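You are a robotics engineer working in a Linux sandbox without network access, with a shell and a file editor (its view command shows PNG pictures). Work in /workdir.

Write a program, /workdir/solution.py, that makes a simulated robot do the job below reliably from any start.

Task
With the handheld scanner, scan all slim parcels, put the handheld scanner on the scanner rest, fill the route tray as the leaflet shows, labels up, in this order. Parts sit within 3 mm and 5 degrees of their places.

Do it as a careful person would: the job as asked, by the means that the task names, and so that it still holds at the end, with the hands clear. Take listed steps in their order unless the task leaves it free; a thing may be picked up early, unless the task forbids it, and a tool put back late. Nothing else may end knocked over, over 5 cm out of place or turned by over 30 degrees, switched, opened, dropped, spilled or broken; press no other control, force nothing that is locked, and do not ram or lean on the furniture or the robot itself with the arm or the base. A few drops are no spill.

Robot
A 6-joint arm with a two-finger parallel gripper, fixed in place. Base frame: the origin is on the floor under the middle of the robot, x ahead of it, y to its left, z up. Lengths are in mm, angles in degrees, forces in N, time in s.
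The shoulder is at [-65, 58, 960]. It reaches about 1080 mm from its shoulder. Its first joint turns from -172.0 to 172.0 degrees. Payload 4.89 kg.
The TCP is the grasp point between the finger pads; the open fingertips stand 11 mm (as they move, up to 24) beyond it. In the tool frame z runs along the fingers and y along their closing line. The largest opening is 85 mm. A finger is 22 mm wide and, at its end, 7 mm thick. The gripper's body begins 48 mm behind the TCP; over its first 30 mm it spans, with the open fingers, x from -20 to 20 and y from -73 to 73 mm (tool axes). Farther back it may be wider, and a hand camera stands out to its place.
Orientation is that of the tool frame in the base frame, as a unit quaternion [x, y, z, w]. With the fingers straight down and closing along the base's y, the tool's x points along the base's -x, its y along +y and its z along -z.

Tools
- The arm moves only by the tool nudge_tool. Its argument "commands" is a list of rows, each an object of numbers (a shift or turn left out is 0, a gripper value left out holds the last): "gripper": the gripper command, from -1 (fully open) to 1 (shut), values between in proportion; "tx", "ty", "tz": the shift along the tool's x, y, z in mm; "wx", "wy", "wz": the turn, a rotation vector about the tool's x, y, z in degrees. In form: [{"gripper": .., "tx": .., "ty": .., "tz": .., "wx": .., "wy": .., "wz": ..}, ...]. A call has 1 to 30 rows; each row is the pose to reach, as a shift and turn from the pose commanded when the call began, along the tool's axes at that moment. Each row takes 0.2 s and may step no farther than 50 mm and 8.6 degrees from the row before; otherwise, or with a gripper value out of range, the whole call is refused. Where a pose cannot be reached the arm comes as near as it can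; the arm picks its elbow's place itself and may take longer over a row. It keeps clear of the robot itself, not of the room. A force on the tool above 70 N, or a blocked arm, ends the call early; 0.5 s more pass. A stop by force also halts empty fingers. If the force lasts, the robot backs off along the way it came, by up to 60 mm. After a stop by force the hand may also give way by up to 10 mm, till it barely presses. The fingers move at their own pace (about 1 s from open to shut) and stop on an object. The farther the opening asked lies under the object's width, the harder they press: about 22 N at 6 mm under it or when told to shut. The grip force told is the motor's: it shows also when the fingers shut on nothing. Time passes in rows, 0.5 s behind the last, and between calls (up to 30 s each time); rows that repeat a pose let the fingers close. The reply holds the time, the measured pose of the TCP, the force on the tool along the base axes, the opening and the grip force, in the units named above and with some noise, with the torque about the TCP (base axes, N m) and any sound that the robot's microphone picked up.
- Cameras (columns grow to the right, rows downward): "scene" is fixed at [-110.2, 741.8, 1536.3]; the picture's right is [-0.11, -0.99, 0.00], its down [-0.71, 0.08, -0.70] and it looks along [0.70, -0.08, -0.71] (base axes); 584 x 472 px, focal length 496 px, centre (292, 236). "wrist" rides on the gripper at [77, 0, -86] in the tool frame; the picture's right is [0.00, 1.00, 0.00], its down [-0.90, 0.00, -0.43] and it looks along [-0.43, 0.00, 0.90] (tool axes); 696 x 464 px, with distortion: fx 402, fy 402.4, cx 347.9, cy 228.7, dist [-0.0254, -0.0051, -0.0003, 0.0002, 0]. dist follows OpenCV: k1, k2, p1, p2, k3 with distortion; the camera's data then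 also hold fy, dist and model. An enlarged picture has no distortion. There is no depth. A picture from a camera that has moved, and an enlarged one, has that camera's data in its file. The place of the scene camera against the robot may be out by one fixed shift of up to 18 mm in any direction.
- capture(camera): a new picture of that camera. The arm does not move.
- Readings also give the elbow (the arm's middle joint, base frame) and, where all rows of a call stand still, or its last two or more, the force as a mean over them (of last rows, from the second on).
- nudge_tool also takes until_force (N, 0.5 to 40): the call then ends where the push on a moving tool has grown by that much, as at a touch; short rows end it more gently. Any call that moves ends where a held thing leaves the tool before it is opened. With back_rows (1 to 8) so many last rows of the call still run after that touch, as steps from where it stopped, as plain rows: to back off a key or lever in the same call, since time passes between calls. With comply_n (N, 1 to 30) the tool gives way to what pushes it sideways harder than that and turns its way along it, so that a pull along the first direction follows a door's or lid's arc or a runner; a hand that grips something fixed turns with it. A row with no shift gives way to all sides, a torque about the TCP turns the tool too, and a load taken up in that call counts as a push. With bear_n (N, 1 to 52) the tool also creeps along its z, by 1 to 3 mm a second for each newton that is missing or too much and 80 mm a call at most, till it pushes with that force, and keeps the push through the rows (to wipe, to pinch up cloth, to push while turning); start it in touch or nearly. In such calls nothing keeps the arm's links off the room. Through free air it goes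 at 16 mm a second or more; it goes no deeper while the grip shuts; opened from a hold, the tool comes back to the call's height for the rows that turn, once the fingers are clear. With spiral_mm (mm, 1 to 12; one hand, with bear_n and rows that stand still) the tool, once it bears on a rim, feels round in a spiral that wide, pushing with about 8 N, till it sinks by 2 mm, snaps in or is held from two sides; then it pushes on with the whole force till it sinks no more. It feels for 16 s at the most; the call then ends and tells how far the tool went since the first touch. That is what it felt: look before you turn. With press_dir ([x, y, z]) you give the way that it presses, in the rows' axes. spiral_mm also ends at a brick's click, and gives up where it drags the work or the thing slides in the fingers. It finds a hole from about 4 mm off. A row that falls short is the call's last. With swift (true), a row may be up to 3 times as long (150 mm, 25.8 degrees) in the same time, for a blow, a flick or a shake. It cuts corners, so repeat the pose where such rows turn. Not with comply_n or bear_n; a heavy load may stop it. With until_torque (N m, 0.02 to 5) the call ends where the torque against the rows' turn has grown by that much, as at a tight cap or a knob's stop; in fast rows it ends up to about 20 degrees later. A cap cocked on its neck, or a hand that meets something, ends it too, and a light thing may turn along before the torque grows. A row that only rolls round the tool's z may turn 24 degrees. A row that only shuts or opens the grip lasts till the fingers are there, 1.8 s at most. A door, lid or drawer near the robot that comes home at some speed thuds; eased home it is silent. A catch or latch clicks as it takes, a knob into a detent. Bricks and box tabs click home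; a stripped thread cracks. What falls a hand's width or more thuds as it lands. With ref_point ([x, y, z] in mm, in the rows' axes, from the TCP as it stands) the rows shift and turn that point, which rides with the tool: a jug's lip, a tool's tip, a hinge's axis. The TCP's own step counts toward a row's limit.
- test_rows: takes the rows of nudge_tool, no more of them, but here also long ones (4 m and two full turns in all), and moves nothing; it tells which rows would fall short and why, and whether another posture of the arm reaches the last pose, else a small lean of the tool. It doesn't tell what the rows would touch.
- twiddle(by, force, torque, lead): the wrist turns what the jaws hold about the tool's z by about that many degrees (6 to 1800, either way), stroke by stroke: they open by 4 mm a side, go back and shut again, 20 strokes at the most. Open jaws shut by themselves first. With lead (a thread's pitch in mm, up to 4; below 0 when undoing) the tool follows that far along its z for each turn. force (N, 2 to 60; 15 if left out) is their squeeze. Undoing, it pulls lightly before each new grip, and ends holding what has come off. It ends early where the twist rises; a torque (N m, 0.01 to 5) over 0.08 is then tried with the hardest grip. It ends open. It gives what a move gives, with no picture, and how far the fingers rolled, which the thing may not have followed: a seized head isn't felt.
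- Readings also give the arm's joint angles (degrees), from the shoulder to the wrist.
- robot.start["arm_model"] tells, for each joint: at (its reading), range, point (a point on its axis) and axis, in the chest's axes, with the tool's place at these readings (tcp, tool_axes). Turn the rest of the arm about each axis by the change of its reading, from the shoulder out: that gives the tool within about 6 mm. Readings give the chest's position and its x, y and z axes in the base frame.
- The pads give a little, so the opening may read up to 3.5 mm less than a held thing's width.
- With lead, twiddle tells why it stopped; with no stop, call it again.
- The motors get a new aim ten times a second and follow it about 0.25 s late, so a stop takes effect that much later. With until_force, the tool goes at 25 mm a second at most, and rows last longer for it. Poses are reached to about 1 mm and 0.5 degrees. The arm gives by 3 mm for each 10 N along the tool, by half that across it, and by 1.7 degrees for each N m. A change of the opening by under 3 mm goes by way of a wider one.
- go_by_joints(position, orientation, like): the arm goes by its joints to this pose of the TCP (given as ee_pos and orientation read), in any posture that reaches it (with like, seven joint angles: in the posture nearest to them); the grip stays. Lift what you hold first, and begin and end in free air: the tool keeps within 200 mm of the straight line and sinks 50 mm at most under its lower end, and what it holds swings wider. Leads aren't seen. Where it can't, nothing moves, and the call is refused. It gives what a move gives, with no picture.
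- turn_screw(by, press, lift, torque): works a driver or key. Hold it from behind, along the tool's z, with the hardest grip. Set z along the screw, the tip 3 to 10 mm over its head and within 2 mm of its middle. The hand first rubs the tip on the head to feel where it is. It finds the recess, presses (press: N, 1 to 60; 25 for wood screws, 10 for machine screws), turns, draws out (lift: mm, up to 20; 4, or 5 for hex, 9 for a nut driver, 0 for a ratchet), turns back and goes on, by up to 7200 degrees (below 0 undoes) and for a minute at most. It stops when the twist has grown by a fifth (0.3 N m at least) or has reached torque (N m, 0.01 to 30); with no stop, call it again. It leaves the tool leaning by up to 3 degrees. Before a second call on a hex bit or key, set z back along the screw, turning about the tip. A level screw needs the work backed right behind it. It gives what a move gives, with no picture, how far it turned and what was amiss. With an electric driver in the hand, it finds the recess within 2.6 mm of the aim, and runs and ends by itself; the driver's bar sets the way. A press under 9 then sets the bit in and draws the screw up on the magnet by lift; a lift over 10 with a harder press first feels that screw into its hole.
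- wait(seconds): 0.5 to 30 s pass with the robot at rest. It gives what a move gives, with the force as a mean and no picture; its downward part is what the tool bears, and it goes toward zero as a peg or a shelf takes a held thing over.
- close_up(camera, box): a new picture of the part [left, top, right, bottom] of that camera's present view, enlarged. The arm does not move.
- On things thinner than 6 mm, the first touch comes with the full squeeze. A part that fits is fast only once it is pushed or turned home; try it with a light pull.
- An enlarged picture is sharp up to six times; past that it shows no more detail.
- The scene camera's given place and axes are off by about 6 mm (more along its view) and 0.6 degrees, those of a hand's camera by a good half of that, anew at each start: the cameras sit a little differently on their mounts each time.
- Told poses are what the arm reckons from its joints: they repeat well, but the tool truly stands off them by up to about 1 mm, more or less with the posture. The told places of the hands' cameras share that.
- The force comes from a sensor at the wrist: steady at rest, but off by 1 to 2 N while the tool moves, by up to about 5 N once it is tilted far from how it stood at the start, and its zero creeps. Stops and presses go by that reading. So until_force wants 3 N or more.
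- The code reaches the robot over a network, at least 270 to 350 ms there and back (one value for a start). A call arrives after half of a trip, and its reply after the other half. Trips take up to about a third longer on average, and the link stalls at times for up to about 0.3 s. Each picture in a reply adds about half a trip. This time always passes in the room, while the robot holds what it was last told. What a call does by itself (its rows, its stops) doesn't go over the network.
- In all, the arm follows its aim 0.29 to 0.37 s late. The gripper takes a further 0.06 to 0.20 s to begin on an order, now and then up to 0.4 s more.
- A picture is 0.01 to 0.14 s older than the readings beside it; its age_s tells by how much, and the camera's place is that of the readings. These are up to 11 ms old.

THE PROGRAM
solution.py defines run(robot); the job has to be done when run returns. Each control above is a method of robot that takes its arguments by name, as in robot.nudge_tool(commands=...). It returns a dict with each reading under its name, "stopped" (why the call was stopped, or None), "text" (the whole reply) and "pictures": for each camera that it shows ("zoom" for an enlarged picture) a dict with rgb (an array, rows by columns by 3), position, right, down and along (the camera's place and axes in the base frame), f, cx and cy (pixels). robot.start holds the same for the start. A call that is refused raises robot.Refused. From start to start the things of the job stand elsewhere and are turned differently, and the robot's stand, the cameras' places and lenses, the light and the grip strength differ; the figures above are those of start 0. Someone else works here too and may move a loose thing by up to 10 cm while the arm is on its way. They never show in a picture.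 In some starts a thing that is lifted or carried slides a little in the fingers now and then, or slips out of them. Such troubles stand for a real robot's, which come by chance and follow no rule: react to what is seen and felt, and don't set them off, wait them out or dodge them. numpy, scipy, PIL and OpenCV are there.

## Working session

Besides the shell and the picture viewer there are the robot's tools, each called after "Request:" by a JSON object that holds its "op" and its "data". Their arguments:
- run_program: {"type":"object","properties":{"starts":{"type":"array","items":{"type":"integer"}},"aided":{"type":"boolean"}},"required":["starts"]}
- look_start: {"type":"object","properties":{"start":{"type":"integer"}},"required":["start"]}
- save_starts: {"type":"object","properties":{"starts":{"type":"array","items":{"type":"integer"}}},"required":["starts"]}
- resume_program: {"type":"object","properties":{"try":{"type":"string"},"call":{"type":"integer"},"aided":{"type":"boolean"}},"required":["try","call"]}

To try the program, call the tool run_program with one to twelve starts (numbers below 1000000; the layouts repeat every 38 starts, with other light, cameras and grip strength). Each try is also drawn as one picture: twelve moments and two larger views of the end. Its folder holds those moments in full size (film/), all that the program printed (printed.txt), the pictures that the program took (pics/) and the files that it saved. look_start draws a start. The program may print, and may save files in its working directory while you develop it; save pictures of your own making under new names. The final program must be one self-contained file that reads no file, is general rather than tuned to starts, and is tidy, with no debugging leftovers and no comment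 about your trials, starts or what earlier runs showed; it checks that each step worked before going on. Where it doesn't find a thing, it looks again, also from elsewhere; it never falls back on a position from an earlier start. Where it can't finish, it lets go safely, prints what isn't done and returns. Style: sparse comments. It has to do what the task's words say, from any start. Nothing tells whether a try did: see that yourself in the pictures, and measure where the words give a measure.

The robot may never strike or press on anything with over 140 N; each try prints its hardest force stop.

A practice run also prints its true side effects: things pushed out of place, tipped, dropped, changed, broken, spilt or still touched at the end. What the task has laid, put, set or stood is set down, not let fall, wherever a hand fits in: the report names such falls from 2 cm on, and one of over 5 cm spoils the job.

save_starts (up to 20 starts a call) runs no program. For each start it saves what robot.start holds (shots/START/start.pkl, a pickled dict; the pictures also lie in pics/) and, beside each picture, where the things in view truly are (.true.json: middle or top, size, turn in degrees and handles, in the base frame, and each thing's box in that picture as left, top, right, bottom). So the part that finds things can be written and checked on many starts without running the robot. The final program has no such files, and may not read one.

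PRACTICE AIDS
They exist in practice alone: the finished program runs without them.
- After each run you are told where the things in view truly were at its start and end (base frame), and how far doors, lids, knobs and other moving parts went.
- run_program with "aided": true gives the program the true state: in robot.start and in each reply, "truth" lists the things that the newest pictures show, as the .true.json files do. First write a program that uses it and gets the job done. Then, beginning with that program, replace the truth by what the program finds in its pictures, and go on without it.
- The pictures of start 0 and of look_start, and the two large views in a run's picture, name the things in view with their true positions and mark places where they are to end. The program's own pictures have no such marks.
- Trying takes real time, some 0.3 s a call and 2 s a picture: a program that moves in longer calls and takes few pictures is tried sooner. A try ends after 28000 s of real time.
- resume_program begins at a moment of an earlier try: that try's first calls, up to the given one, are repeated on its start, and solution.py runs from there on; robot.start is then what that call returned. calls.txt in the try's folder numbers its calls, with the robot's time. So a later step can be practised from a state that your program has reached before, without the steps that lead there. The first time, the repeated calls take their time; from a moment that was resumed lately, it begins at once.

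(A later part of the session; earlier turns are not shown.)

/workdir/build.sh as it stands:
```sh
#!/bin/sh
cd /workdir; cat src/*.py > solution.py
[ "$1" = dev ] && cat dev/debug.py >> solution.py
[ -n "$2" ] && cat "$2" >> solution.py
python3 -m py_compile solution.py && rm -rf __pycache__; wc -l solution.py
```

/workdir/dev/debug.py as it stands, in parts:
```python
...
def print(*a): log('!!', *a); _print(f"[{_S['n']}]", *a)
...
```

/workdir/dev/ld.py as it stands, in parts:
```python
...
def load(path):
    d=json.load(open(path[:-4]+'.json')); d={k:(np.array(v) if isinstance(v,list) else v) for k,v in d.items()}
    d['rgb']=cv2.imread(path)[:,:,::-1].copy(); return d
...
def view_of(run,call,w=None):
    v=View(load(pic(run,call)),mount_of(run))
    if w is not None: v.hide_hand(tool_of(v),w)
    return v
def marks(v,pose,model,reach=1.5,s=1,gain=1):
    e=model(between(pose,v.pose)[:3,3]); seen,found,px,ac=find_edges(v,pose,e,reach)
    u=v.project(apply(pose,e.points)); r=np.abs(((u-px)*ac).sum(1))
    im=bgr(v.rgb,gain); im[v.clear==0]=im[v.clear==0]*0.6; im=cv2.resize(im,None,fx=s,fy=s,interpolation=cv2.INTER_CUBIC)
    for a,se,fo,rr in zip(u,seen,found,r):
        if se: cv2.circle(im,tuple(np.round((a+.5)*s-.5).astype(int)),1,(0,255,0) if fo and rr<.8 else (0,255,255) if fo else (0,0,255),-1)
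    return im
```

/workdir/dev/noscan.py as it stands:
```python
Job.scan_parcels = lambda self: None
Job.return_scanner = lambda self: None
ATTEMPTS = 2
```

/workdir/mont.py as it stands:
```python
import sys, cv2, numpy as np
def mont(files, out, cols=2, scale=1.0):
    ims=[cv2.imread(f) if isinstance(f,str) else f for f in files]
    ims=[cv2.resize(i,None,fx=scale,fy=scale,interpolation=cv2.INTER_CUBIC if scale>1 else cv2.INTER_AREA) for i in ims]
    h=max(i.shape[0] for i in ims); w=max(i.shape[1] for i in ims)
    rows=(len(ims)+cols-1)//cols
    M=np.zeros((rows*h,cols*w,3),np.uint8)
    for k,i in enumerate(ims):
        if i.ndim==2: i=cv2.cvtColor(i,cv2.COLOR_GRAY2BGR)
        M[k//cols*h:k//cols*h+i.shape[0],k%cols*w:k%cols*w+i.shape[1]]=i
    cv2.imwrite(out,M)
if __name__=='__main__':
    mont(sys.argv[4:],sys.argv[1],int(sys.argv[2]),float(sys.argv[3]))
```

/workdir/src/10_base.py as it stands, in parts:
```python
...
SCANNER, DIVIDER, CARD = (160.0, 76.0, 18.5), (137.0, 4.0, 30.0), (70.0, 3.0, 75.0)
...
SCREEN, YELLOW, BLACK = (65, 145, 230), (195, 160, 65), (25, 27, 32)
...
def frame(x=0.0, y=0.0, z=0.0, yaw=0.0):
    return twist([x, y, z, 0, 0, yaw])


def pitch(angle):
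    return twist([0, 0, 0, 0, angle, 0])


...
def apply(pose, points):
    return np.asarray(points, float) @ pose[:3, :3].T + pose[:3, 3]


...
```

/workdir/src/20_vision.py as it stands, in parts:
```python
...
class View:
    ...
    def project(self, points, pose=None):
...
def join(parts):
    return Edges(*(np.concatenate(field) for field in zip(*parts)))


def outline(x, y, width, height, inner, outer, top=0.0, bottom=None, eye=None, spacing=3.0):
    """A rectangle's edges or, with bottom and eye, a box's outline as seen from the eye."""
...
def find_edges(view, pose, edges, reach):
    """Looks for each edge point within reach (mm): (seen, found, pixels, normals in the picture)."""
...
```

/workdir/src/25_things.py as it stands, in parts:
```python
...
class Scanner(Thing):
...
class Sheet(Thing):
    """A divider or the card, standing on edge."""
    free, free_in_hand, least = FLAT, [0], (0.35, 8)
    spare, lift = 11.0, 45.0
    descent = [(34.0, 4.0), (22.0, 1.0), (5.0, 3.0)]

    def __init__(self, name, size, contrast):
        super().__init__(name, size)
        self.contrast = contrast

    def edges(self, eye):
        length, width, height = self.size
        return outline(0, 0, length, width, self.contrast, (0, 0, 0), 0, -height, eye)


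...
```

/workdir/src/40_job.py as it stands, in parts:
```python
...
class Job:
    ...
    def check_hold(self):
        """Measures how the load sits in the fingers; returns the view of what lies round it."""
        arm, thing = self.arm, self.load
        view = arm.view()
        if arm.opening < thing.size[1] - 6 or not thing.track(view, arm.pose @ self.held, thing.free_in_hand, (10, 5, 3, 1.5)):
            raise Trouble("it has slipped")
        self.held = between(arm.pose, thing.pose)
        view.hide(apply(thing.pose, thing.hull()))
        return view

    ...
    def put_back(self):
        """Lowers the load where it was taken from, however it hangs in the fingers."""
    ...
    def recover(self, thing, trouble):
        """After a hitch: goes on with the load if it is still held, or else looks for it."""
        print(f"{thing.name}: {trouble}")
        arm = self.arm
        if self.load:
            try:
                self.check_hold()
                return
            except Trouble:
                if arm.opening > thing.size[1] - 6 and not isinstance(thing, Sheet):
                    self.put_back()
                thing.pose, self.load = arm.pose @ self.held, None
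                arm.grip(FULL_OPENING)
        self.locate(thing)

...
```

```bash
cd /workdir; grep -v "stand FAIL" runs/017*/log.txt | sed -n 12,60p | cut -c1-200
```

```text
    [21] track stand ok d=[ 0.28  0.07  0.    0.   -0.   -0.09] share=0.63 n=270 at [839.45 141.65 759.   -46.56]
    [21] track divider 1 ok d=[ 0.    0.07  0.    0.   -0.    0.06] share=0.55 n=52 at [740.16 130.25 789.   -46.5 ]
    [24] feel step 5.0 left [ 0.48 -0.09  0.37] F=[ 1.1 -0.2  0.8] w=14.4
    [25] track divider 1 ok d=[-0.06 -0.14  0.    0.   -0.    0.02] share=0.92 n=81 at [740.02 130.19 789.   -46.48]
    [26] shut w=4.0 f=20.9
    [28] track divider 1 ok d=[0.62 0.   0.   0.   0.   0.  ] share=0.41 n=16 at [740.83 130.53 834.48 -46.76]
    [30] track divider 1 ok d=[-0.19 -0.    0.   -0.   -0.   -0.  ] share=0.38 n=15 at [605.16 516.74 829.88 -48.61]
    [30] track route tray ok d=[ 0.23  0.36  0.    0.   -0.   -0.01] share=0.96 n=190 at [625.58 437.83 756.   -48.58]
    [33] feel step 4.0 left [ 0.48 -0.08  0.07] F=[0.3 0.  0.3] w=4.0
    [34] feel step 1.0 left [-0.22 -0.08 -0.33] F=[0.1 0.1 0.4] w=4.0
    [35] feel step 3.0 left [-0.12 -0.08  0.07] F=[0.9 0.3 1. ] w=4.0
      [36 t=87] STOP stopped in row 9: the force on the tool changed by a F=[0.5 0.3 1.5]
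    [36] feel step 1.0 left [ 0.48 -0.28  6.67] F=[0.5 0.3 1.5] w=4.0
      [37 t=89] STOP stopped in row 7: the force on the tool changed by a F=[0.6 0.1 1.9]
    [37] feel step 1.0 left [0.48 0.02 6.57] F=[0.6 0.1 1.9] w=4.0
    [40] track divider 1 ok d=[-0.62 -0.49  0.    0.   -0.    0.08] share=0.64 n=60 at [605.66 517.11 786.   -48.5 ]
    [40] track route tray ok d=[ 0.04  0.04  0.    0.   -0.    0.01] share=0.99 n=187 at [625.64 437.83 756.   -48.57]
  [40 t=93] sits: divider 1 True [-0.65 -0.52  0.    0.    0.    0.07]
  [40 t=93] choose: divider 2 grip [ 8.36  0.   11.73] z [-0.34  0.   -0.94] x -0.9 place [-72. -38.  30.   0.   0.   0.]
    [43] track stand ok d=[-0.12  0.16  0.    0.   -0.    0.08] share=0.62 n=233 at [839.48 141.85 759.   -46.48]
    [43] track divider 2 ok d=[-0.01 -0.01  0.    0.   -0.    0.04] share=0.81 n=76 at [769.15 157.8  789.   -46.43]
    [46] feel step 5.0 left [ 0.09 -0.05 -0.13] F=[0.8 0.  0.7] w=14.8
    [47] track divider 2 ok d=[ 0.11 -0.04  0.    0.   -0.   -0.06] share=0.86 n=76 at [769.2  157.7  789.   -46.49]
    [48] shut w=4.0 f=21.6
    [50] track divider 2 FAIL d=[ 0.47  0.   -0.   -0.    0.    0.  ] share=0.08 n=3 at [769.53 158.07 833.79 -46.24]
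!! divider 2: it has slipped
    [51] track divider 2 FAIL d=[ 0.44  0.   -0.   -0.    0.    0.  ] share=0.08 n=3 at [769.51 158.09 833.79 -46.24]
    [54] track stand ok d=[-0.26 -0.15  0.    0.    0.   -2.85] share=0.79 n=375 at [839.19 141.92 759.   -46.41]
  [54 t=119] choose: divider 2 grip [ 8.36  0.   11.73] z [-0.34  0.   -0.94] x -0.9 place [-72. -38.  30.   0.   0.   0.]
    [59] track stand ok d=[ 0.33 -0.21  0.    0.    0.   -2.88] share=0.80 n=326 at [839.28 141.54 759.   -46.45]
  [59 t=132] choose: divider 2 grip [ 8.36  0.   11.73] z [-0.34  0.   -0.94] x -0.9 place [-72. -38.  30.   0.   0.   0.]
    [66] track stand ok d=[-1.89  4.42  0.    0.   -0.    2.14] share=0.76 n=286 at [839.24 142.05 759.   -46.43]
  [66 t=148] choose: divider 2 grip [ 8.36  0.   11.73] z [-0.34  0.   -0.94] x -0.9 place [-72. -38.  30.   0.   0.   0.]
    [71] track stand ok d=[ 0.13 -0.34  0.    0.    0.   -2.89] share=0.82 n=335 at [839.1  141.71 759.   -46.46]
  [71 t=160] choose: divider 2 grip [ 8.36  0.   11.73] z [-0.34  0.   -0.94] x -0.9 place [-72. -38.  30.   0.   0.   0.]
    [76] track stand ok d=[ 0.1  -0.06  0.    0.    0.   -2.88] share=0.79 n=324 at [839.13 141.61 759.   -46.45]
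!! divider 2: it is not where it was seen
    [78] track stand ok d=[-0.11  0.28  0.    0.    0.   -2.86] share=0.81 n=337 at [839.24 141.89 759.   -46.43]
!! Stopped: the divider 2 could not be put in its place. Not done: insert the dividers; insert the route card; put the parcels in the tray.
```

```bash
cd /workdir; python3 - <<'EOF'
p='src/25_things.py'; s=open(p).read()
s=s.replace("FLAT, [0], (0.35, 8)","FLAT, [0, 1], (0.3, 8)")
open(p,'w').write(s)
p='src/40_job.py'; s=open(p).read()
s=s.replace("""                if arm.opening > thing.size[1] - 6 and not isinstance(thing, Sheet):
                    self.put_back()
""","""                if arm.opening > max(1.5, thing.size[1] - 6):
                    self.put_back()
""")
s=s.replace("if arm.opening < thing.size[1] - 6 or not thing.track","if arm.opening < max(1.5, thing.size[1] - 6) or not thing.track")
open(p,'w').write(s)
EOF
./build.sh dev dev/noscan.py
```

```text
1028 solution.py
```

Request:
{"op": "run_program", "data": {"starts": [2,5], "aided": true}}

```text
start 2: the program ran to its end; ended at 183 s after 87 calls; force stops 0; side effects: route divider is still touched; picture: runs/018_start2/film.png
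truly, at the start (base frame, mm): handheld scanner middle [889.0, 64.0, 820.0], turned -47.0 degrees; scanner rest top [889.0, 64.0, 810.0], turned -47.0 degrees; slim parcel middle [386.0, 566.0, 783.0], turned -46.0 degrees; slim parcel middle [415.0, 794.0, 780.0], turned -51.0 degrees; slim parcel middle [450.0, 623.0, 785.0], turned 129.0 degrees; slim parcel middle [285.0, 681.0, 781.0], turned -52.0 degrees; slim parcel middle [515.0, 680.0, 782.0], turned -47.0 degrees; slim parcel middle [350.0, 737.0, 784.0], turned 134.0 degrees; white divider middle [740.0, 130.0, 774.0], turned -47.0 degrees; white divider middle [769.0, 158.0, 774.0], turned -47.0 degrees; white divider middle [798.0, 185.0, 774.0], turned -47.0 degrees; white divider middle [827.0, 213.0, 774.0], turned -47.0 degrees; orange route card middle [856.0, 240.0, 796.0], turned -47.0 degrees; grey inbound tray middle [400.0, 680.0, 756.0], turned -49.0 degrees
truly, at the end (base frame, mm): handheld scanner middle [889.0, 64.0, 820.0], turned -47.0 degrees; scanner rest top [889.0, 64.0, 810.0], turned -47.0 degrees; slim parcel middle [386.0, 566.0, 783.0], turned -46.0 degrees; slim parcel middle [415.0, 794.0, 780.0], turned -51.0 degrees; slim parcel middle [450.0, 623.0, 785.0], turned 129.0 degrees; slim parcel middle [285.0, 681.0, 781.0], turned -52.0 degrees; slim parcel middle [515.0, 680.0, 782.0], turned -47.0 degrees; slim parcel middle [350.0, 737.0, 784.0], turned 134.0 degrees; white divider middle [607.0, 517.0, 771.0], turned -49.0 degrees; white divider middle [550.0, 467.0, 771.0], turned -49.0 degrees; white divider middle [702.0, 410.0, 815.0], turned -49.0 degrees; white divider middle [827.0, 212.0, 774.0], turned -47.0 degrees; orange route card middle [856.0, 240.0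, 796.0], turned -47.0 degrees; blue route tray middle [630.0, 441.0, 768.0], turned -49.0 degrees; long parcel middle [915.0, 444.0, 787.0], turned -7.0 degrees; wooden parts stand middle [839.0, 141.0, 780.0], turned -47.0 degrees
truly, parts that move: front scan key slides from 0 (shut) to 1 (open) mm: -0 at the start, -0 to -0 on the way, -0 at the end; left scan key slides from 0 (shut) to 1 (open) mm: -0 at the start, -0 to -0 on the way, -0 at the end
[77] divider 3: it met something on the way down
[86] divider 3: it met something on the way down
[87] Stopped: the divider 3 could not be put in its place. Not done: insert the dividers; insert the route card; put the parcels in the tray.

start 5: the program ran to its end; ended at 228 s after 102 calls; force stops 0; side effects: none; picture: runs/018_start5/film.png
truly, at the start (base frame, mm): handheld scanner middle [920.0, -45.0, 820.0], turned -52.0 degrees; scanner rest top [920.0, -45.0, 810.0], turned -52.0 degrees; slim parcel middle [421.0, 460.0, 783.0], turned -46.0 degrees; slim parcel middle [450.0, 688.0, 780.0], turned -51.0 degrees; slim parcel middle [486.0, 517.0, 785.0], turned 129.0 degrees; slim parcel middle [321.0, 575.0, 781.0], turned -52.0 degrees; slim parcel middle [550.0, 574.0, 782.0], turned -47.0 degrees; slim parcel middle [385.0, 631.0, 784.0], turned 134.0 degrees; white divider middle [778.0, 34.0, 774.0], turned -52.0 degrees; white divider middle [809.0, 59.0, 774.0], turned -52.0 degrees; white divider middle [841.0, 83.0, 774.0], turned -52.0 degrees; white divider middle [872.0, 108.0, 774.0], turned -52.0 degrees; orange route card middle [903.0, 133.0, 796.0], turned -52.0 degrees; blue route tray middle [665.0, 335.0, 768.0], turned -49.0 degrees; front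 scan key middle [874.0, -82.0, 829.0], slid to -0.0 (shut 0.0, open 1.0); left scan key middle [907.0, -8.0, 820.0], slid to -0.0 (shut 0.0, open 1.0)
truly, at the end (base frame, mm): handheld scanner middle [920.0, -45.0, 820.0], turned -52.0 degrees; scanner rest top [920.0, -45.0, 810.0], turned -52.0 degrees; slim parcel middle [421.0, 460.0, 783.0], turned -46.0 degrees; slim parcel middle [450.0, 688.0, 780.0], turned -51.0 degrees; slim parcel middle [486.0, 517.0, 785.0], turned 129.0 degrees; slim parcel middle [321.0, 575.0, 781.0], turned -52.0 degrees; slim parcel middle [550.0, 574.0, 782.0], turned -47.0 degrees; slim parcel middle [385.0, 631.0, 784.0], turned 134.0 degrees; white divider middle [642.0, 411.0, 771.0], turned -49.0 degrees; white divider middle [585.0, 361.0, 771.0], turned -49.0 degrees; white divider middle [839.0, 86.0, 774.0], turned -52.0 degrees; white divider middle [872.0, 108.0, 774.0], turned -52.0 degrees; orange route card middle [903.0, 133.0, 796.0], turned -52.0 degrees; front scan key middle [874.0, -82.0, 829.0], slid to -0.0 (shut 0.0, open 1.0); left scan key middle [907.0, -8.0, 820.0], slid to -0.0 (shut 0.0, open 1.0); wooden parts stand middle [878.0, 36.0, 780.0], turned -52.0 degrees
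truly, parts that move: front scan key slides from 0 (shut) to 1 (open) mm: -0 at the start, -0 to -0 on the way, -0 at the end; left scan key slides from 0 (shut) to 1 (open) mm: -0 at the start, -0 to -0 on the way, -0 at the end
[70] divider 3: the arm stopped short (stopped in row 7: the held thing left the tool; the commanded pose is now the measured one)
[100] divider 3: it is not where it was seen
[102] Stopped: the divider 3 could not be put in its place. Not done: insert the dividers; insert the route card; put the parcels in the tray.
```

```bash
cd /workdir; grep -v "stand FAIL" runs/018_start2/log.txt | sed -n '/choose: divider 3/,$p' | cut -c1-170; grep -v "stand FAIL" runs/018_start5/log.txt | sed -n '/choose: divider 3/,$p' | cut -c1-170 | head -14; grep sits runs/018*/log.txt; sed -n 68,73p runs/018_start5/calls.txt | cut -c1-150
```

```text
  [59 t=131] choose: divider 3 grip [ 8.36  0.   11.73] z [-0.34  0.   -0.94] x -0.9 place [72. 38. 30.  0.  0.  0.]
    [62] track stand ok d=[ 0.09 -0.02  0.    0.   -0.   -0.01] share=0.79 n=244 at [839.52 141.64 759.   -46.49]
    [62] track divider 3 ok d=[-0.23 -0.02  0.    0.   -0.    0.03] share=1.00 n=94 at [798.04 185.31 789.   -46.47]
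    [65] feel step 5.0 left [-0.2  -0.25  0.47] F=[0.9 0.5 0.6] w=14.8
    [66] track divider 3 ok d=[ 0.13  0.27  0.    0.   -0.   -0.01] share=0.90 n=79 at [798.32 185.4  789.   -46.48]
    [67] shut w=4.0 f=21.3
    [69] track divider 3 ok d=[ 0.66 -0.71 -0.   -0.    0.   -0.  ] share=1.00 n=39 at [797.63 184.72 833.46 -46.39]
    [71] track divider 3 ok d=[-0.04 -0.08  0.   -0.    0.    0.  ] share=0.74 n=29 at [702.07 408.56 831.41 -48.81]
    [71] track route tray ok d=[-0.44 -0.1   0.    0.   -0.   -0.01] share=0.89 n=235 at [625.23 438.07 756.   -48.64]
    [74] feel step 4.0 left [-0.45 -0.15  0.47] F=[0.7 0.1 0.4] w=4.0
    [75] feel step 1.0 left [ 0.25 -0.25  0.17] F=[ 0.8 -0.2  0.4] w=4.0
      [76 t=164] STOP stopped in row 5: the force on the tool changed by a F=[ 0.3 -0.1  0.2]
    [76] feel step 3.0 left [-0.05 -0.05  7.77] F=[ 0.3 -0.1  0.2] w=4.0
!! divider 3: it met something on the way down
    [78] track divider 3 ok d=[-0.16 -0.07  0.   -0.    0.   -0.  ] share=0.59 n=23 at [702.14 409.84 831.03 -48.28]
    [80] track divider 3 ok d=[ 0.2   0.02  0.   -0.   -0.   -0.  ] share=0.74 n=29 at [701.38 409.8  831.03 -48.76]
    [80] track route tray ok d=[ 0.15  0.22  0.    0.   -0.    0.04] share=0.92 n=239 at [625.5  438.11 756.   -48.6 ]
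    [83] feel step 4.0 left [ 0.55 -0.1   0.37] F=[ 0.1 -0.1  0.6] w=4.0
    [84] feel step 1.0 left [-0.75 -0.   -0.13] F=[ 0.8 -0.6  0.4] w=4.0
      [85 t=180] STOP stopped in row 7: the force on the tool changed by a F=[ 0.2 -0.5  0.9]
    [85] feel step 3.0 left [-0.25 -0.2   2.67] F=[ 0.2 -0.5  0.9] w=4.0
!! divider 3: it met something on the way down
    [87] track divider 3 ok d=[ 0.15  0.    0.   -0.   -0.   -0.  ] share=0.67 n=26 at [702.09 409.71 830.65 -48.78]
!! Stopped: the divider 3 could not be put in its place. Not done: insert the dividers; insert the route card; put the parcels in the tray.
  [61 t=139] choose: divider 3 grip [ 8.36  0.   11.73] z [-0.34  0.   -0.94] x -0.9 place [72. 38. 30.  0.  0.  0.]
    [64] track stand ok d=[ 0.35 -0.03  0.    0.   -0.    0.03] share=0.81 n=251 at [878.06  35.31 759.   -51.61]
    [64] track divider 3 ok d=[-0.11 -0.    0.    0.   -0.    0.01] share=1.00 n=94 at [840.73  82.42 789.   -51.6 ]
    [67] feel step 5.0 left [-0.22 -0.37 -0.03] F=[0.1 0.3 0.3] w=14.7
    [68] track divider 3 ok d=[-0.01  0.22  0.    0.   -0.   -0.  ] share=1.00 n=86 at [840.89  82.56 789.   -51.6 ]
    [69] shut w=3.8 f=29.0
      [70 t=157] STOP stopped in row 7: the held thing left the tool; the  F=[ 0.2  0.2 -0.3]
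!! divider 3: the arm stopped short (stopped in row 7: the held thing left the tool; the commanded pose is now the measured one)
    [74] track stand ok d=[ 0.82  3.86  0.    0.   -0.    2.11] share=0.67 n=257 at [877.63  33.98 759.   -51.59]
  [74 t=165] choose: divider 3 grip [ 8.36  0.   11.73] z [-0.34  0.   -0.94] x -0.9 place [72. 38. 30.  0.  0.  0.]
    [79] track stand ok d=[-0.02  5.25  0.    0.   -0.    2.1 ] share=0.68 n=215 at [877.82  34.14 759.   -51.6 ]
  [79 t=178] choose: divider 3 grip [ 8.36  0.   11.73] z [-0.34  0.   -0.94] x -0.9 place [72. 38. 30.  0.  0.  0.]
    [86] track stand ok d=[ 0.97  2.42  0.    0.   -0.   -2.93] share=0.74 n=206 at [878.11  34.4  759.   -51.63]
  [86 t=194] choose: divider 3 grip [ 8.36  0.   11.73] z [-0.34  0.   -0.94] x -0.9 place [72. 38. 30.  0.  0.  0.]
runs/018_start2/log.txt:  [38 t=89] sits: divider 1 True [ 0.14  0.4   0.    0.    0.   -0.06]
runs/018_start2/log.txt:  [59 t=131] sits: divider 2 True [-0.22  0.41  0.    0.    0.    0.01]
runs/018_start5/log.txt:  [40 t=95] sits: divider 1 True [-0.06 -0.06  0.    0.    0.   -0.27]
runs/018_start5/log.txt:  [61 t=139] sits: divider 2 True [-0.23  0.29  0.    0.    0.    0.07]
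68 152.6 s capture
69 154.4 s nudge_tool
70 157.1 s nudge_tool
71 157.5 s capture
72 160.1 s nudge_tool
73 165.0 s nudge_tool
```

```bash
cd /workdir; grep -B4 "left the tool" runs/013*/printed.txt runs/014*/printed.txt runs/013*/log.txt runs/014*/log.txt 2>/dev/null| cut -c1-210 | head -60
```

```text
runs/013_start5/printed.txt:[27] scanner: the arm stopped short (stopped in row 17: the held thing left the tool; the commanded pose is now the measured one)
runs/013_start5/printed.txt:[27] Stopped: the arm stopped short (stopped in row 17: the held thing left the tool; the commanded pose is now the measured one). Not done: scan the parcels; put the scanner on its 
--
runs/014_start5/printed.txt:[91] scanner: the arm stopped short (stopped in row 5: the held thing left the tool; the commanded pose is now the measured one)
runs/014_start5/printed.txt-[106] scanner: it has slipped
runs/014_start5/printed.txt:[204] scanner: the arm stopped short (stopped in row 5: the held thing left the tool; the commanded pose is now the measured one)
--
runs/013_start5/log.txt-    [22] feel step 5.0 left [-0.11  0.43 -0.64] F=[-0.2 -0.1 -0.6] w=85.0
runs/013_start5/log.txt-    [23] track scanner ok d=[ 0.19  0.28 -0.08  0.    0.    0.01] share=0.93 n=86 at [921.53 -44.9  828.34  38.46]
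runs/013_start5/log.txt-    [24] shut w=74.9 f=32.5
runs/013_start5/log.txt-    [26] track scanner ok d=[-0.9   0.    1.26  0.   -0.11  0.  ] share=0.65 n=50 at [921.39 -46.21 879.38  38.64]
runs/013_start5/log.txt:      [27 t=61] STOP stopped in row 17: the held thing left the tool; the commanded pose is now the measured one F=[0.  0.  0.6]
runs/013_start5/log.txt:!! scanner: the arm stopped short (stopped in row 17: the held thing left the tool; the commanded pose is now the measured one)
runs/013_start5/log.txt:!! Stopped: the arm stopped short (stopped in row 17: the held thing left the tool; the commanded pose is now the measured one). Not done: scan the parcels; put the scanner on its rest; 
--
runs/014_start5/log.txt-    [85] track scanner ok d=[-0.65 -0.19 -0.51  0.    0.   -0.19] share=1.00 n=78 at [707.42 276.62 773.99  48.09]
runs/014_start5/log.txt-    [88] feel step 5.0 left [-0.06  0.58 -0.81] F=[-0.2  0.6 -0.9] w=85.0
runs/014_start5/log.txt-    [89] track scanner ok d=[ 0.25 -0.15  0.43  0.    0.   -0.01] share=1.00 n=64 at [707.7  276.71 774.43  48.07]
runs/014_start5/log.txt-    [90] shut w=75.2 f=32.8
runs/014_start5/log.txt:      [91 t=188] STOP stopped in row 5: the held thing left the tool; the commanded pose is now the measured one F=[-0.4  1.  -1.1]
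runs/014_start5/log.txt:!! scanner: the arm stopped short (stopped in row 5: the held thing left the tool; the commanded pose is now the measured one)
--
runs/014_start5/log.txt-    [198] track scanner ok d=[-0.94 -0.34 -0.31  0.    0.    0.21] share=1.00 n=76 at [707.61 276.48 774.19  48.51]
runs/014_start5/log.txt-    [201] feel step 5.0 left [ 0.01  0.18 -0.6 ] F=[-0.3  1.9 -0.3] w=85.0
runs/014_start5/log.txt-    [202] track scanner ok d=[-0.06  0.16  0.2   0.    0.    0.03] share=1.00 n=66 at [707.45 276.53 774.39  48.54]
runs/014_start5/log.txt-    [203] shut w=75.2 f=33.0
runs/014_start5/log.txt:      [204 t=422] STOP stopped in row 5: the held thing left the tool; the commanded pose is now the measured one F=[-0.4  1.7 -0.5]
runs/014_start5/log.txt:!! scanner: the arm stopped short (stopped in row 5: the held thing left the tool; the commanded pose is now the measured one)
```

```bash
cd /workdir; ls runs/013_start5/pics runs/013_start5/film | tr '\n' ' '; tail -5 runs/013_start5/calls.txt; cat runs/013_start5/printed.txt | cut -c1-300
```

```text
runs/013_start5/film: 00_0s.png 01_0s.png 02_9s.png 03_17s.png 04_22s.png 05_32s.png 06_39s.png 07_45s.png 08_51s.png 09_56s.png 10_61s.png 11_61s.png  runs/013_start5/pics: 000_scene.json 000_scene.png 000_wrist.json 000_wrist.png 001_scene.json 001_scene.png 003_wrist.json 003_wrist.png 007_wrist.json 007_wrist.png 010_wrist.json 010_wrist.png 013_wrist.json 013_wrist.png 015_wrist.json 015_wrist.png 018_wrist.json 018_wrist.png 021_wrist.json 021_wrist.png 025_wrist.json 025_wrist.png 030_wrist.json 030_wrist.png 033_wrist.json 033_wrist.png 23 51.2 s capture
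24 53.6 s nudge_tool
25 55.6 s nudge_tool
26 56.0 s capture
27 61.3 s nudge_tool
[27] scanner: the arm stopped short (stopped in row 17: the held thing left the tool; the commanded pose is now the measured one)
[27] Stopped: the arm stopped short (stopped in row 17: the held thing left the tool; the commanded pose is now the measured one). Not done: scan the parcels; put the scanner on its rest; insert the dividers; insert the route card; put the parcels in the tray.
```

View /workdir/runs/013_start5/film.png

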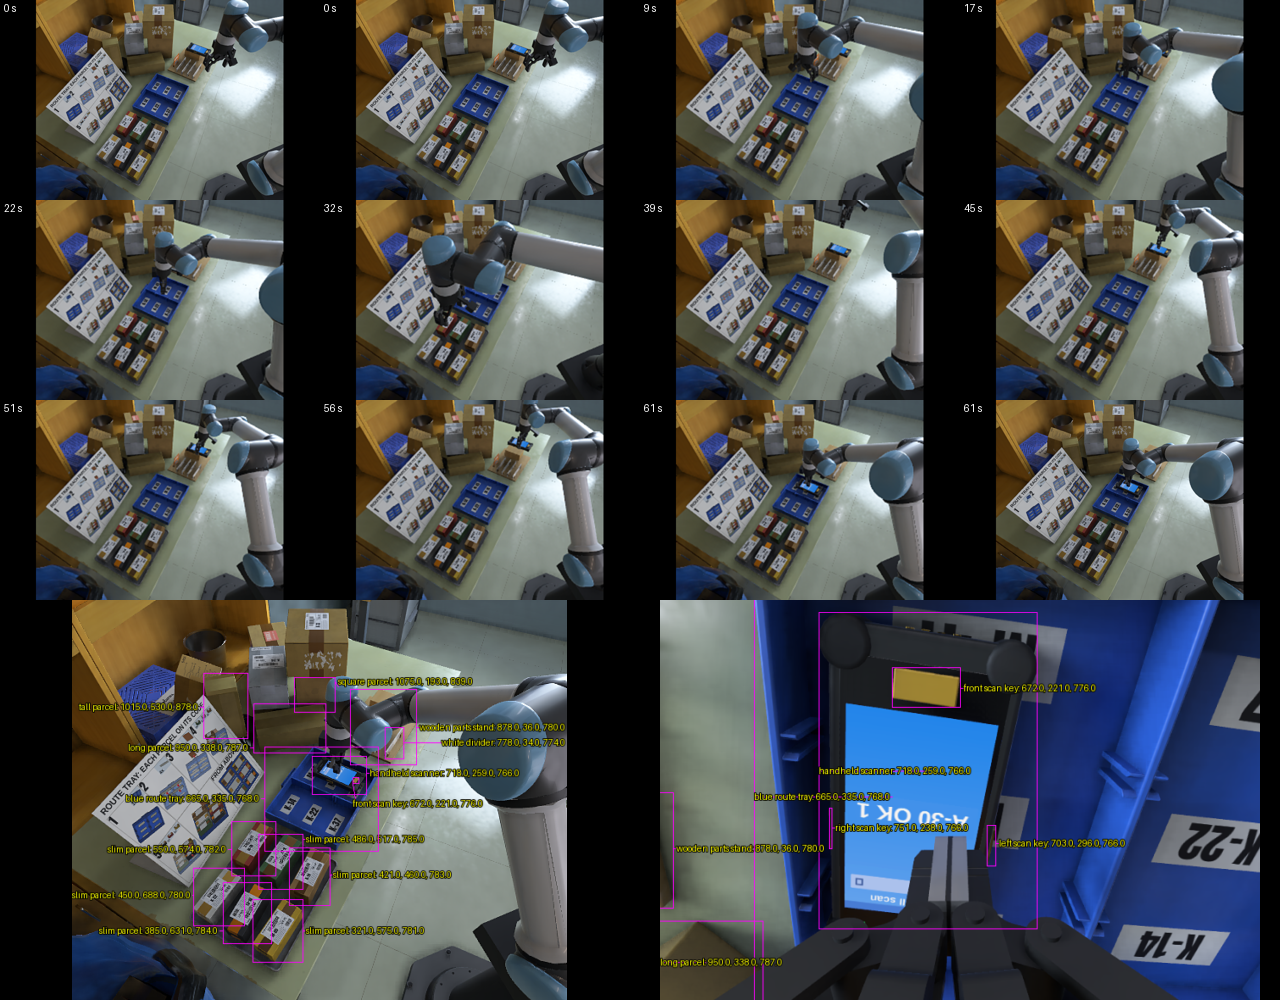

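```bash
cd /workdir; grep -v "stand FAIL" runs/016_start2/log.txt | grep -E "^ +\[(1[0-9]|2[0-9]|3[0-9]|17[0-9]|18[0-9])[] ]" | grep -v parcel | cut -c1-170; python3 - <<'EOF'
import json
for t in json.load(open('/workdir/shots/2/pics/000_scene.true.json'))['things']:
    if 'scan' in t['name'] or 'stand' in t['name'] or 'divider' in t['name']: print({k:v for k,v in t.items() if k!='box'})
EOF
```

```text
  [13 t=32] calibrate_camera: [ 5.3   1.38 -6.63 -0.17  0.46  0.3 ] tray [625.14 437.73 756.   -48.55]
    [18] track stand ok d=[-2.03 -1.59  0.    0.    0.   -2.89] share=0.82 n=540 at [839.23 141.84 759.   -46.43]
    [18] track scanner ok d=[ 0.76 -0.24 -0.07  0.    0.    3.97] share=1.00 n=118 at [889.67  65.21 828.43  43.54]
  [18 t=47] choose: scanner grip [-15.     0.    -1.59] z [ 0.  0. -1.] x -1.0 place [72.   0.  18.5  0.   0.  97. ]
    [21] track scanner ok d=[ 0.3   0.01 -0.34  0.    0.    0.02] share=0.85 n=100 at [889.89  65.42 828.1   43.56]
    [24] feel step 5.0 left [-0.32 -0.38 -0.2 ] F=[-0.3 -0.3  1.1] w=85.1
    [25] track scanner ok d=[ 0.16  0.17  0.33  0.    0.   -0.03] share=0.94 n=88 at [889.89  65.65 828.42  43.53]
    [26] shut w=73.9 f=24.5
    [28] track scanner ok d=[ 1.08 -0.74  0.51  0.   -0.44 -0.13] share=0.93 n=79 at [890.48  65.09 878.3   43.4 ]
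    [30] track scanner ok d=[-0.02 -0.    0.03  0.   -0.   -0.  ] share=0.93 n=79 at [673.58 384.59 824.12  48.41]
    [30] track route tray ok d=[-0.17  0.35  0.    0.   -0.    0.02] share=0.86 n=105 at [625.29 438.1  756.   -48.53]
    [33] feel step 5.0 left [0.11 0.14 0.21] F=[ 0.1 -0.2 -1.5] w=73.9
      [34 t=79] STOP stopped in row 8: the force on the tool changed by a F=[-0.4 -0.4 -1.1]
    [34] feel step 1.0 left [-0.19  0.04  6.61] F=[-0.4 -0.4 -1.1] w=73.9
      [35 t=81] STOP stopped in row 5: the force on the tool changed by a F=[-0.2 -0.2 -1.7]
    [35] feel step 1.0 left [-0.09  0.04  6.61] F=[-0.2 -0.2 -1.7] w=73.9
    [38] track scanner ok d=[-0.9   0.05  0.39  0.    0.   -0.08] share=0.99 n=117 at [672.34 383.51 774.89  48.39]
    [38] track route tray ok d=[-0.14  0.03  0.    0.   -0.   -0.01] share=0.92 n=111 at [625.22 438.21 756.   -48.54]
  [38 t=85] sits: scanner True [-0.93 -0.08  0.39  0.    0.   -0.07]
  [38 t=85] choose: scanner grip [8.74 0.   2.11] z [ 0.57 -0.   -0.82] x 0.8 place [72.   0.  18.5  0.   0.  97. ]
    [173] track scanner ok d=[ 1.25 -1.49  0.42  0.    0.   -0.28] share=0.98 n=116 at [674.51 384.08 774.92  48.11]
    [176] feel step 5.0 left [-0.09 -0.51  0.37] F=[-0.2 -0.6  0.5] w=85.1
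    [177] track scanner ok d=[ 0.38 -0.02 -0.14  0.    0.    0.01] share=0.94 n=88 at [674.78 384.35 774.78  48.12]
    [178] shut w=73.9 f=24.6
    [180] track scanner ok d=[ 1.19 -0.73 -0.38 -0.   -0.07 -0.06] share=0.93 n=80 at [675.63 384.09 824.16  48.07]
    [182] track scanner ok d=[ 0.04  0.   -0.07 -0.    0.03 -0.  ] share=0.93 n=80 at [889.3   66.07 877.86  43.51]
    [182] track stand ok d=[ 0.65  0.1   0.    0.   -0.   -0.02] share=0.77 n=262 at [839.74 141.43 759.   -46.45]
    [185] feel step 5.0 left [ 0.5  -0.35 -0.28] F=[ 0.  -0.2 -1.1] w=73.9
      [186 t=389] STOP stopped in row 8: the force on the tool changed by a F=[-1.1 -0.8 -1. ]
    [186] feel step 1.0 left [ 0.   -0.15  6.32] F=[-1.1 -0.8 -1. ] w=73.9
    [189] track scanner ok d=[-1.22 -0.47  0.    0.    0.    0.03] share=0.86 n=101 at [888.86  63.31 828.5   43.58]
    [189] track stand ok d=[-0.82 -0.3   0.    0.   -0.    0.02] share=0.77 n=265 at [838.96 141.82 759.   -46.43]
  [189 t=393] sits: scanner True [-0.96 -1.28  0.    0.    0.    0.01]
  [189 t=393] choose: divider 1 grip [ 8.36  0.   11.73] z [-0.34  0.   -0.94] x -0.9 place [-72.  38.  30.   0.   0.   0.]
{'name': 'handheld scanner', 'centre': [889.0, 64.0, 820.0], 'size': [80.0, 160.0, 21.0], 'yaw': -47.0, 'tilt': 0, 'foot_top_z': [809.0, 831.0]}
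{'name': 'scanner rest', 'top': [889.0, 64.0, 810.0], 'size': [76.0, 156.0], 'yaw': -47.0}
{'name': 'white divider', 'centre': [740.0, 130.0, 774.0], 'size': [137.0, 4.0, 30.0], 'yaw': -47.0, 'tilt': 0, 'foot_top_z': [759.0, 789.0]}
{'name': 'white divider', 'centre': [769.0, 158.0, 774.0], 'size': [137.0, 4.0, 30.0], 'yaw': -47.0, 'tilt': 0, 'foot_top_z': [759.0, 789.0]}
{'name': 'white divider', 'centre': [798.0, 185.0, 774.0], 'size': [137.0, 4.0, 30.0], 'yaw': -47.0, 'tilt': 0, 'foot_top_z': [759.0, 789.0]}
{'name': 'white divider', 'centre': [827.0, 213.0, 774.0], 'size': [137.0, 4.0, 30.0], 'yaw': -47.0, 'tilt': 0, 'foot_top_z': [759.0, 789.0]}
```

```bash
cd /workdir; cat > dev/t.py <<'EOF'
exec(open('dev/ld.py').read())
ds=[];rs=[]
for s in range(20):
    T={}
    for f in glob.glob(f'shots/{s}/pics/*.true.json'):
        for t in json.load(open(f))['things']: T[t['name']]=t
    if 'handheld scanner' in T:
        c=np.array(T['handheld scanner']['centre'])
        if 'front scan key' in T: ds.append(np.linalg.norm((np.array(T['front scan key']['centre'])-c)[:2]))
        if 'wooden parts stand' in T:
            w=T['wooden parts stand']; rs.append(apply(np.linalg.inv(frame(*w['centre'],w['yaw'])),c))
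print(np.round(ds,1),np.mean(ds)); print(np.mean(rs,0),np.std(rs,0),len(rs))
sc=Scanner('s',SCANNER)
def model(p):
    return join([outline((p[0]+p[1])/2,0,p[1]-p[0],p[2],SCREEN,BLACK), outline((p[3]+p[4])/2,0,p[4]-p[3],p[5],YELLOW,BLACK,p[6])])
p0=np.array([-50,53,60,-65.5,-54.5,24,1.])
for run,groups in ((16,[((18,85),(21,85),(25,85)),((173,85),(177,85))]),):
  for g,P in zip(groups,(frame(889.8,65.5,828.3,43.55),frame(674.6,384.2,774.8,48.1))):
    vs=[view_of(run,c,w) for c,w in g]
    e=model(p0); S=[find_edges(v,P,e,2.0) for v in vs]
    def res(x):
        Q=P@frame(*x[:4]); p=p0.copy(); p[[0,1,2,5,6]]+=x[4:9]; p[3]-=x[9]; p[4]+=x[9]
        pts=e.points.copy(); n=len(outline(1.5,0,103,60,SCREEN,BLACK).points); N=e.normals
        for sl,(a,b,w) in ((slice(0,n),(p[0],p[1],p[2])),(slice(n,None),(p[3],p[4],p[5]))):
            q=pts[sl]; m=N[sl]; q[m[:,0]>0,0]=b; q[m[:,0]<0,0]=a; q[m[:,1]>0,1]=w/2; q[m[:,1]<0,1]=-w/2
        pts[n:,2]=p[6]
        return np.concatenate([((v.project(apply(Q,pts[f]))-px[f])*ac[f]).sum(1) for v,(_,f,px,ac) in zip(vs,S)]+[0.1*x])
    r=least_squares(res,np.zeros(10),loss='soft_l1',f_scale=.5); print(r.x,np.std(r.fun))
ims=[marks(view_of(16,c,w),P,sc.edges) for c,w,P in ((21,85,frame(889.89,65.42,828.1,43.56)),(28,74,frame(890.48,65.09,878.3,43.4)@pitch(-.44)))]
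mont(ims,'tmp/a.png',2,1)
EOF
python3 dev/t.py
```

```text
[59.7 58.7 58.7 59.  59.4 58.3 58.8 58.8 59.4 58.1] 58.89806100690082
[ 90.24 -17.36  40.  ] [0.33 0.6  0.  ] 5
[-0.49  0.02  0.94 -0.01  0.18 -0.02 -0.55  0.13  0.3   0.17] 0.25069571099493515
[-0.72  0.01  1.05  0.03  0.36 -0.21 -0.65 -0.04  0.84  0.11] 0.19246783104868634
```

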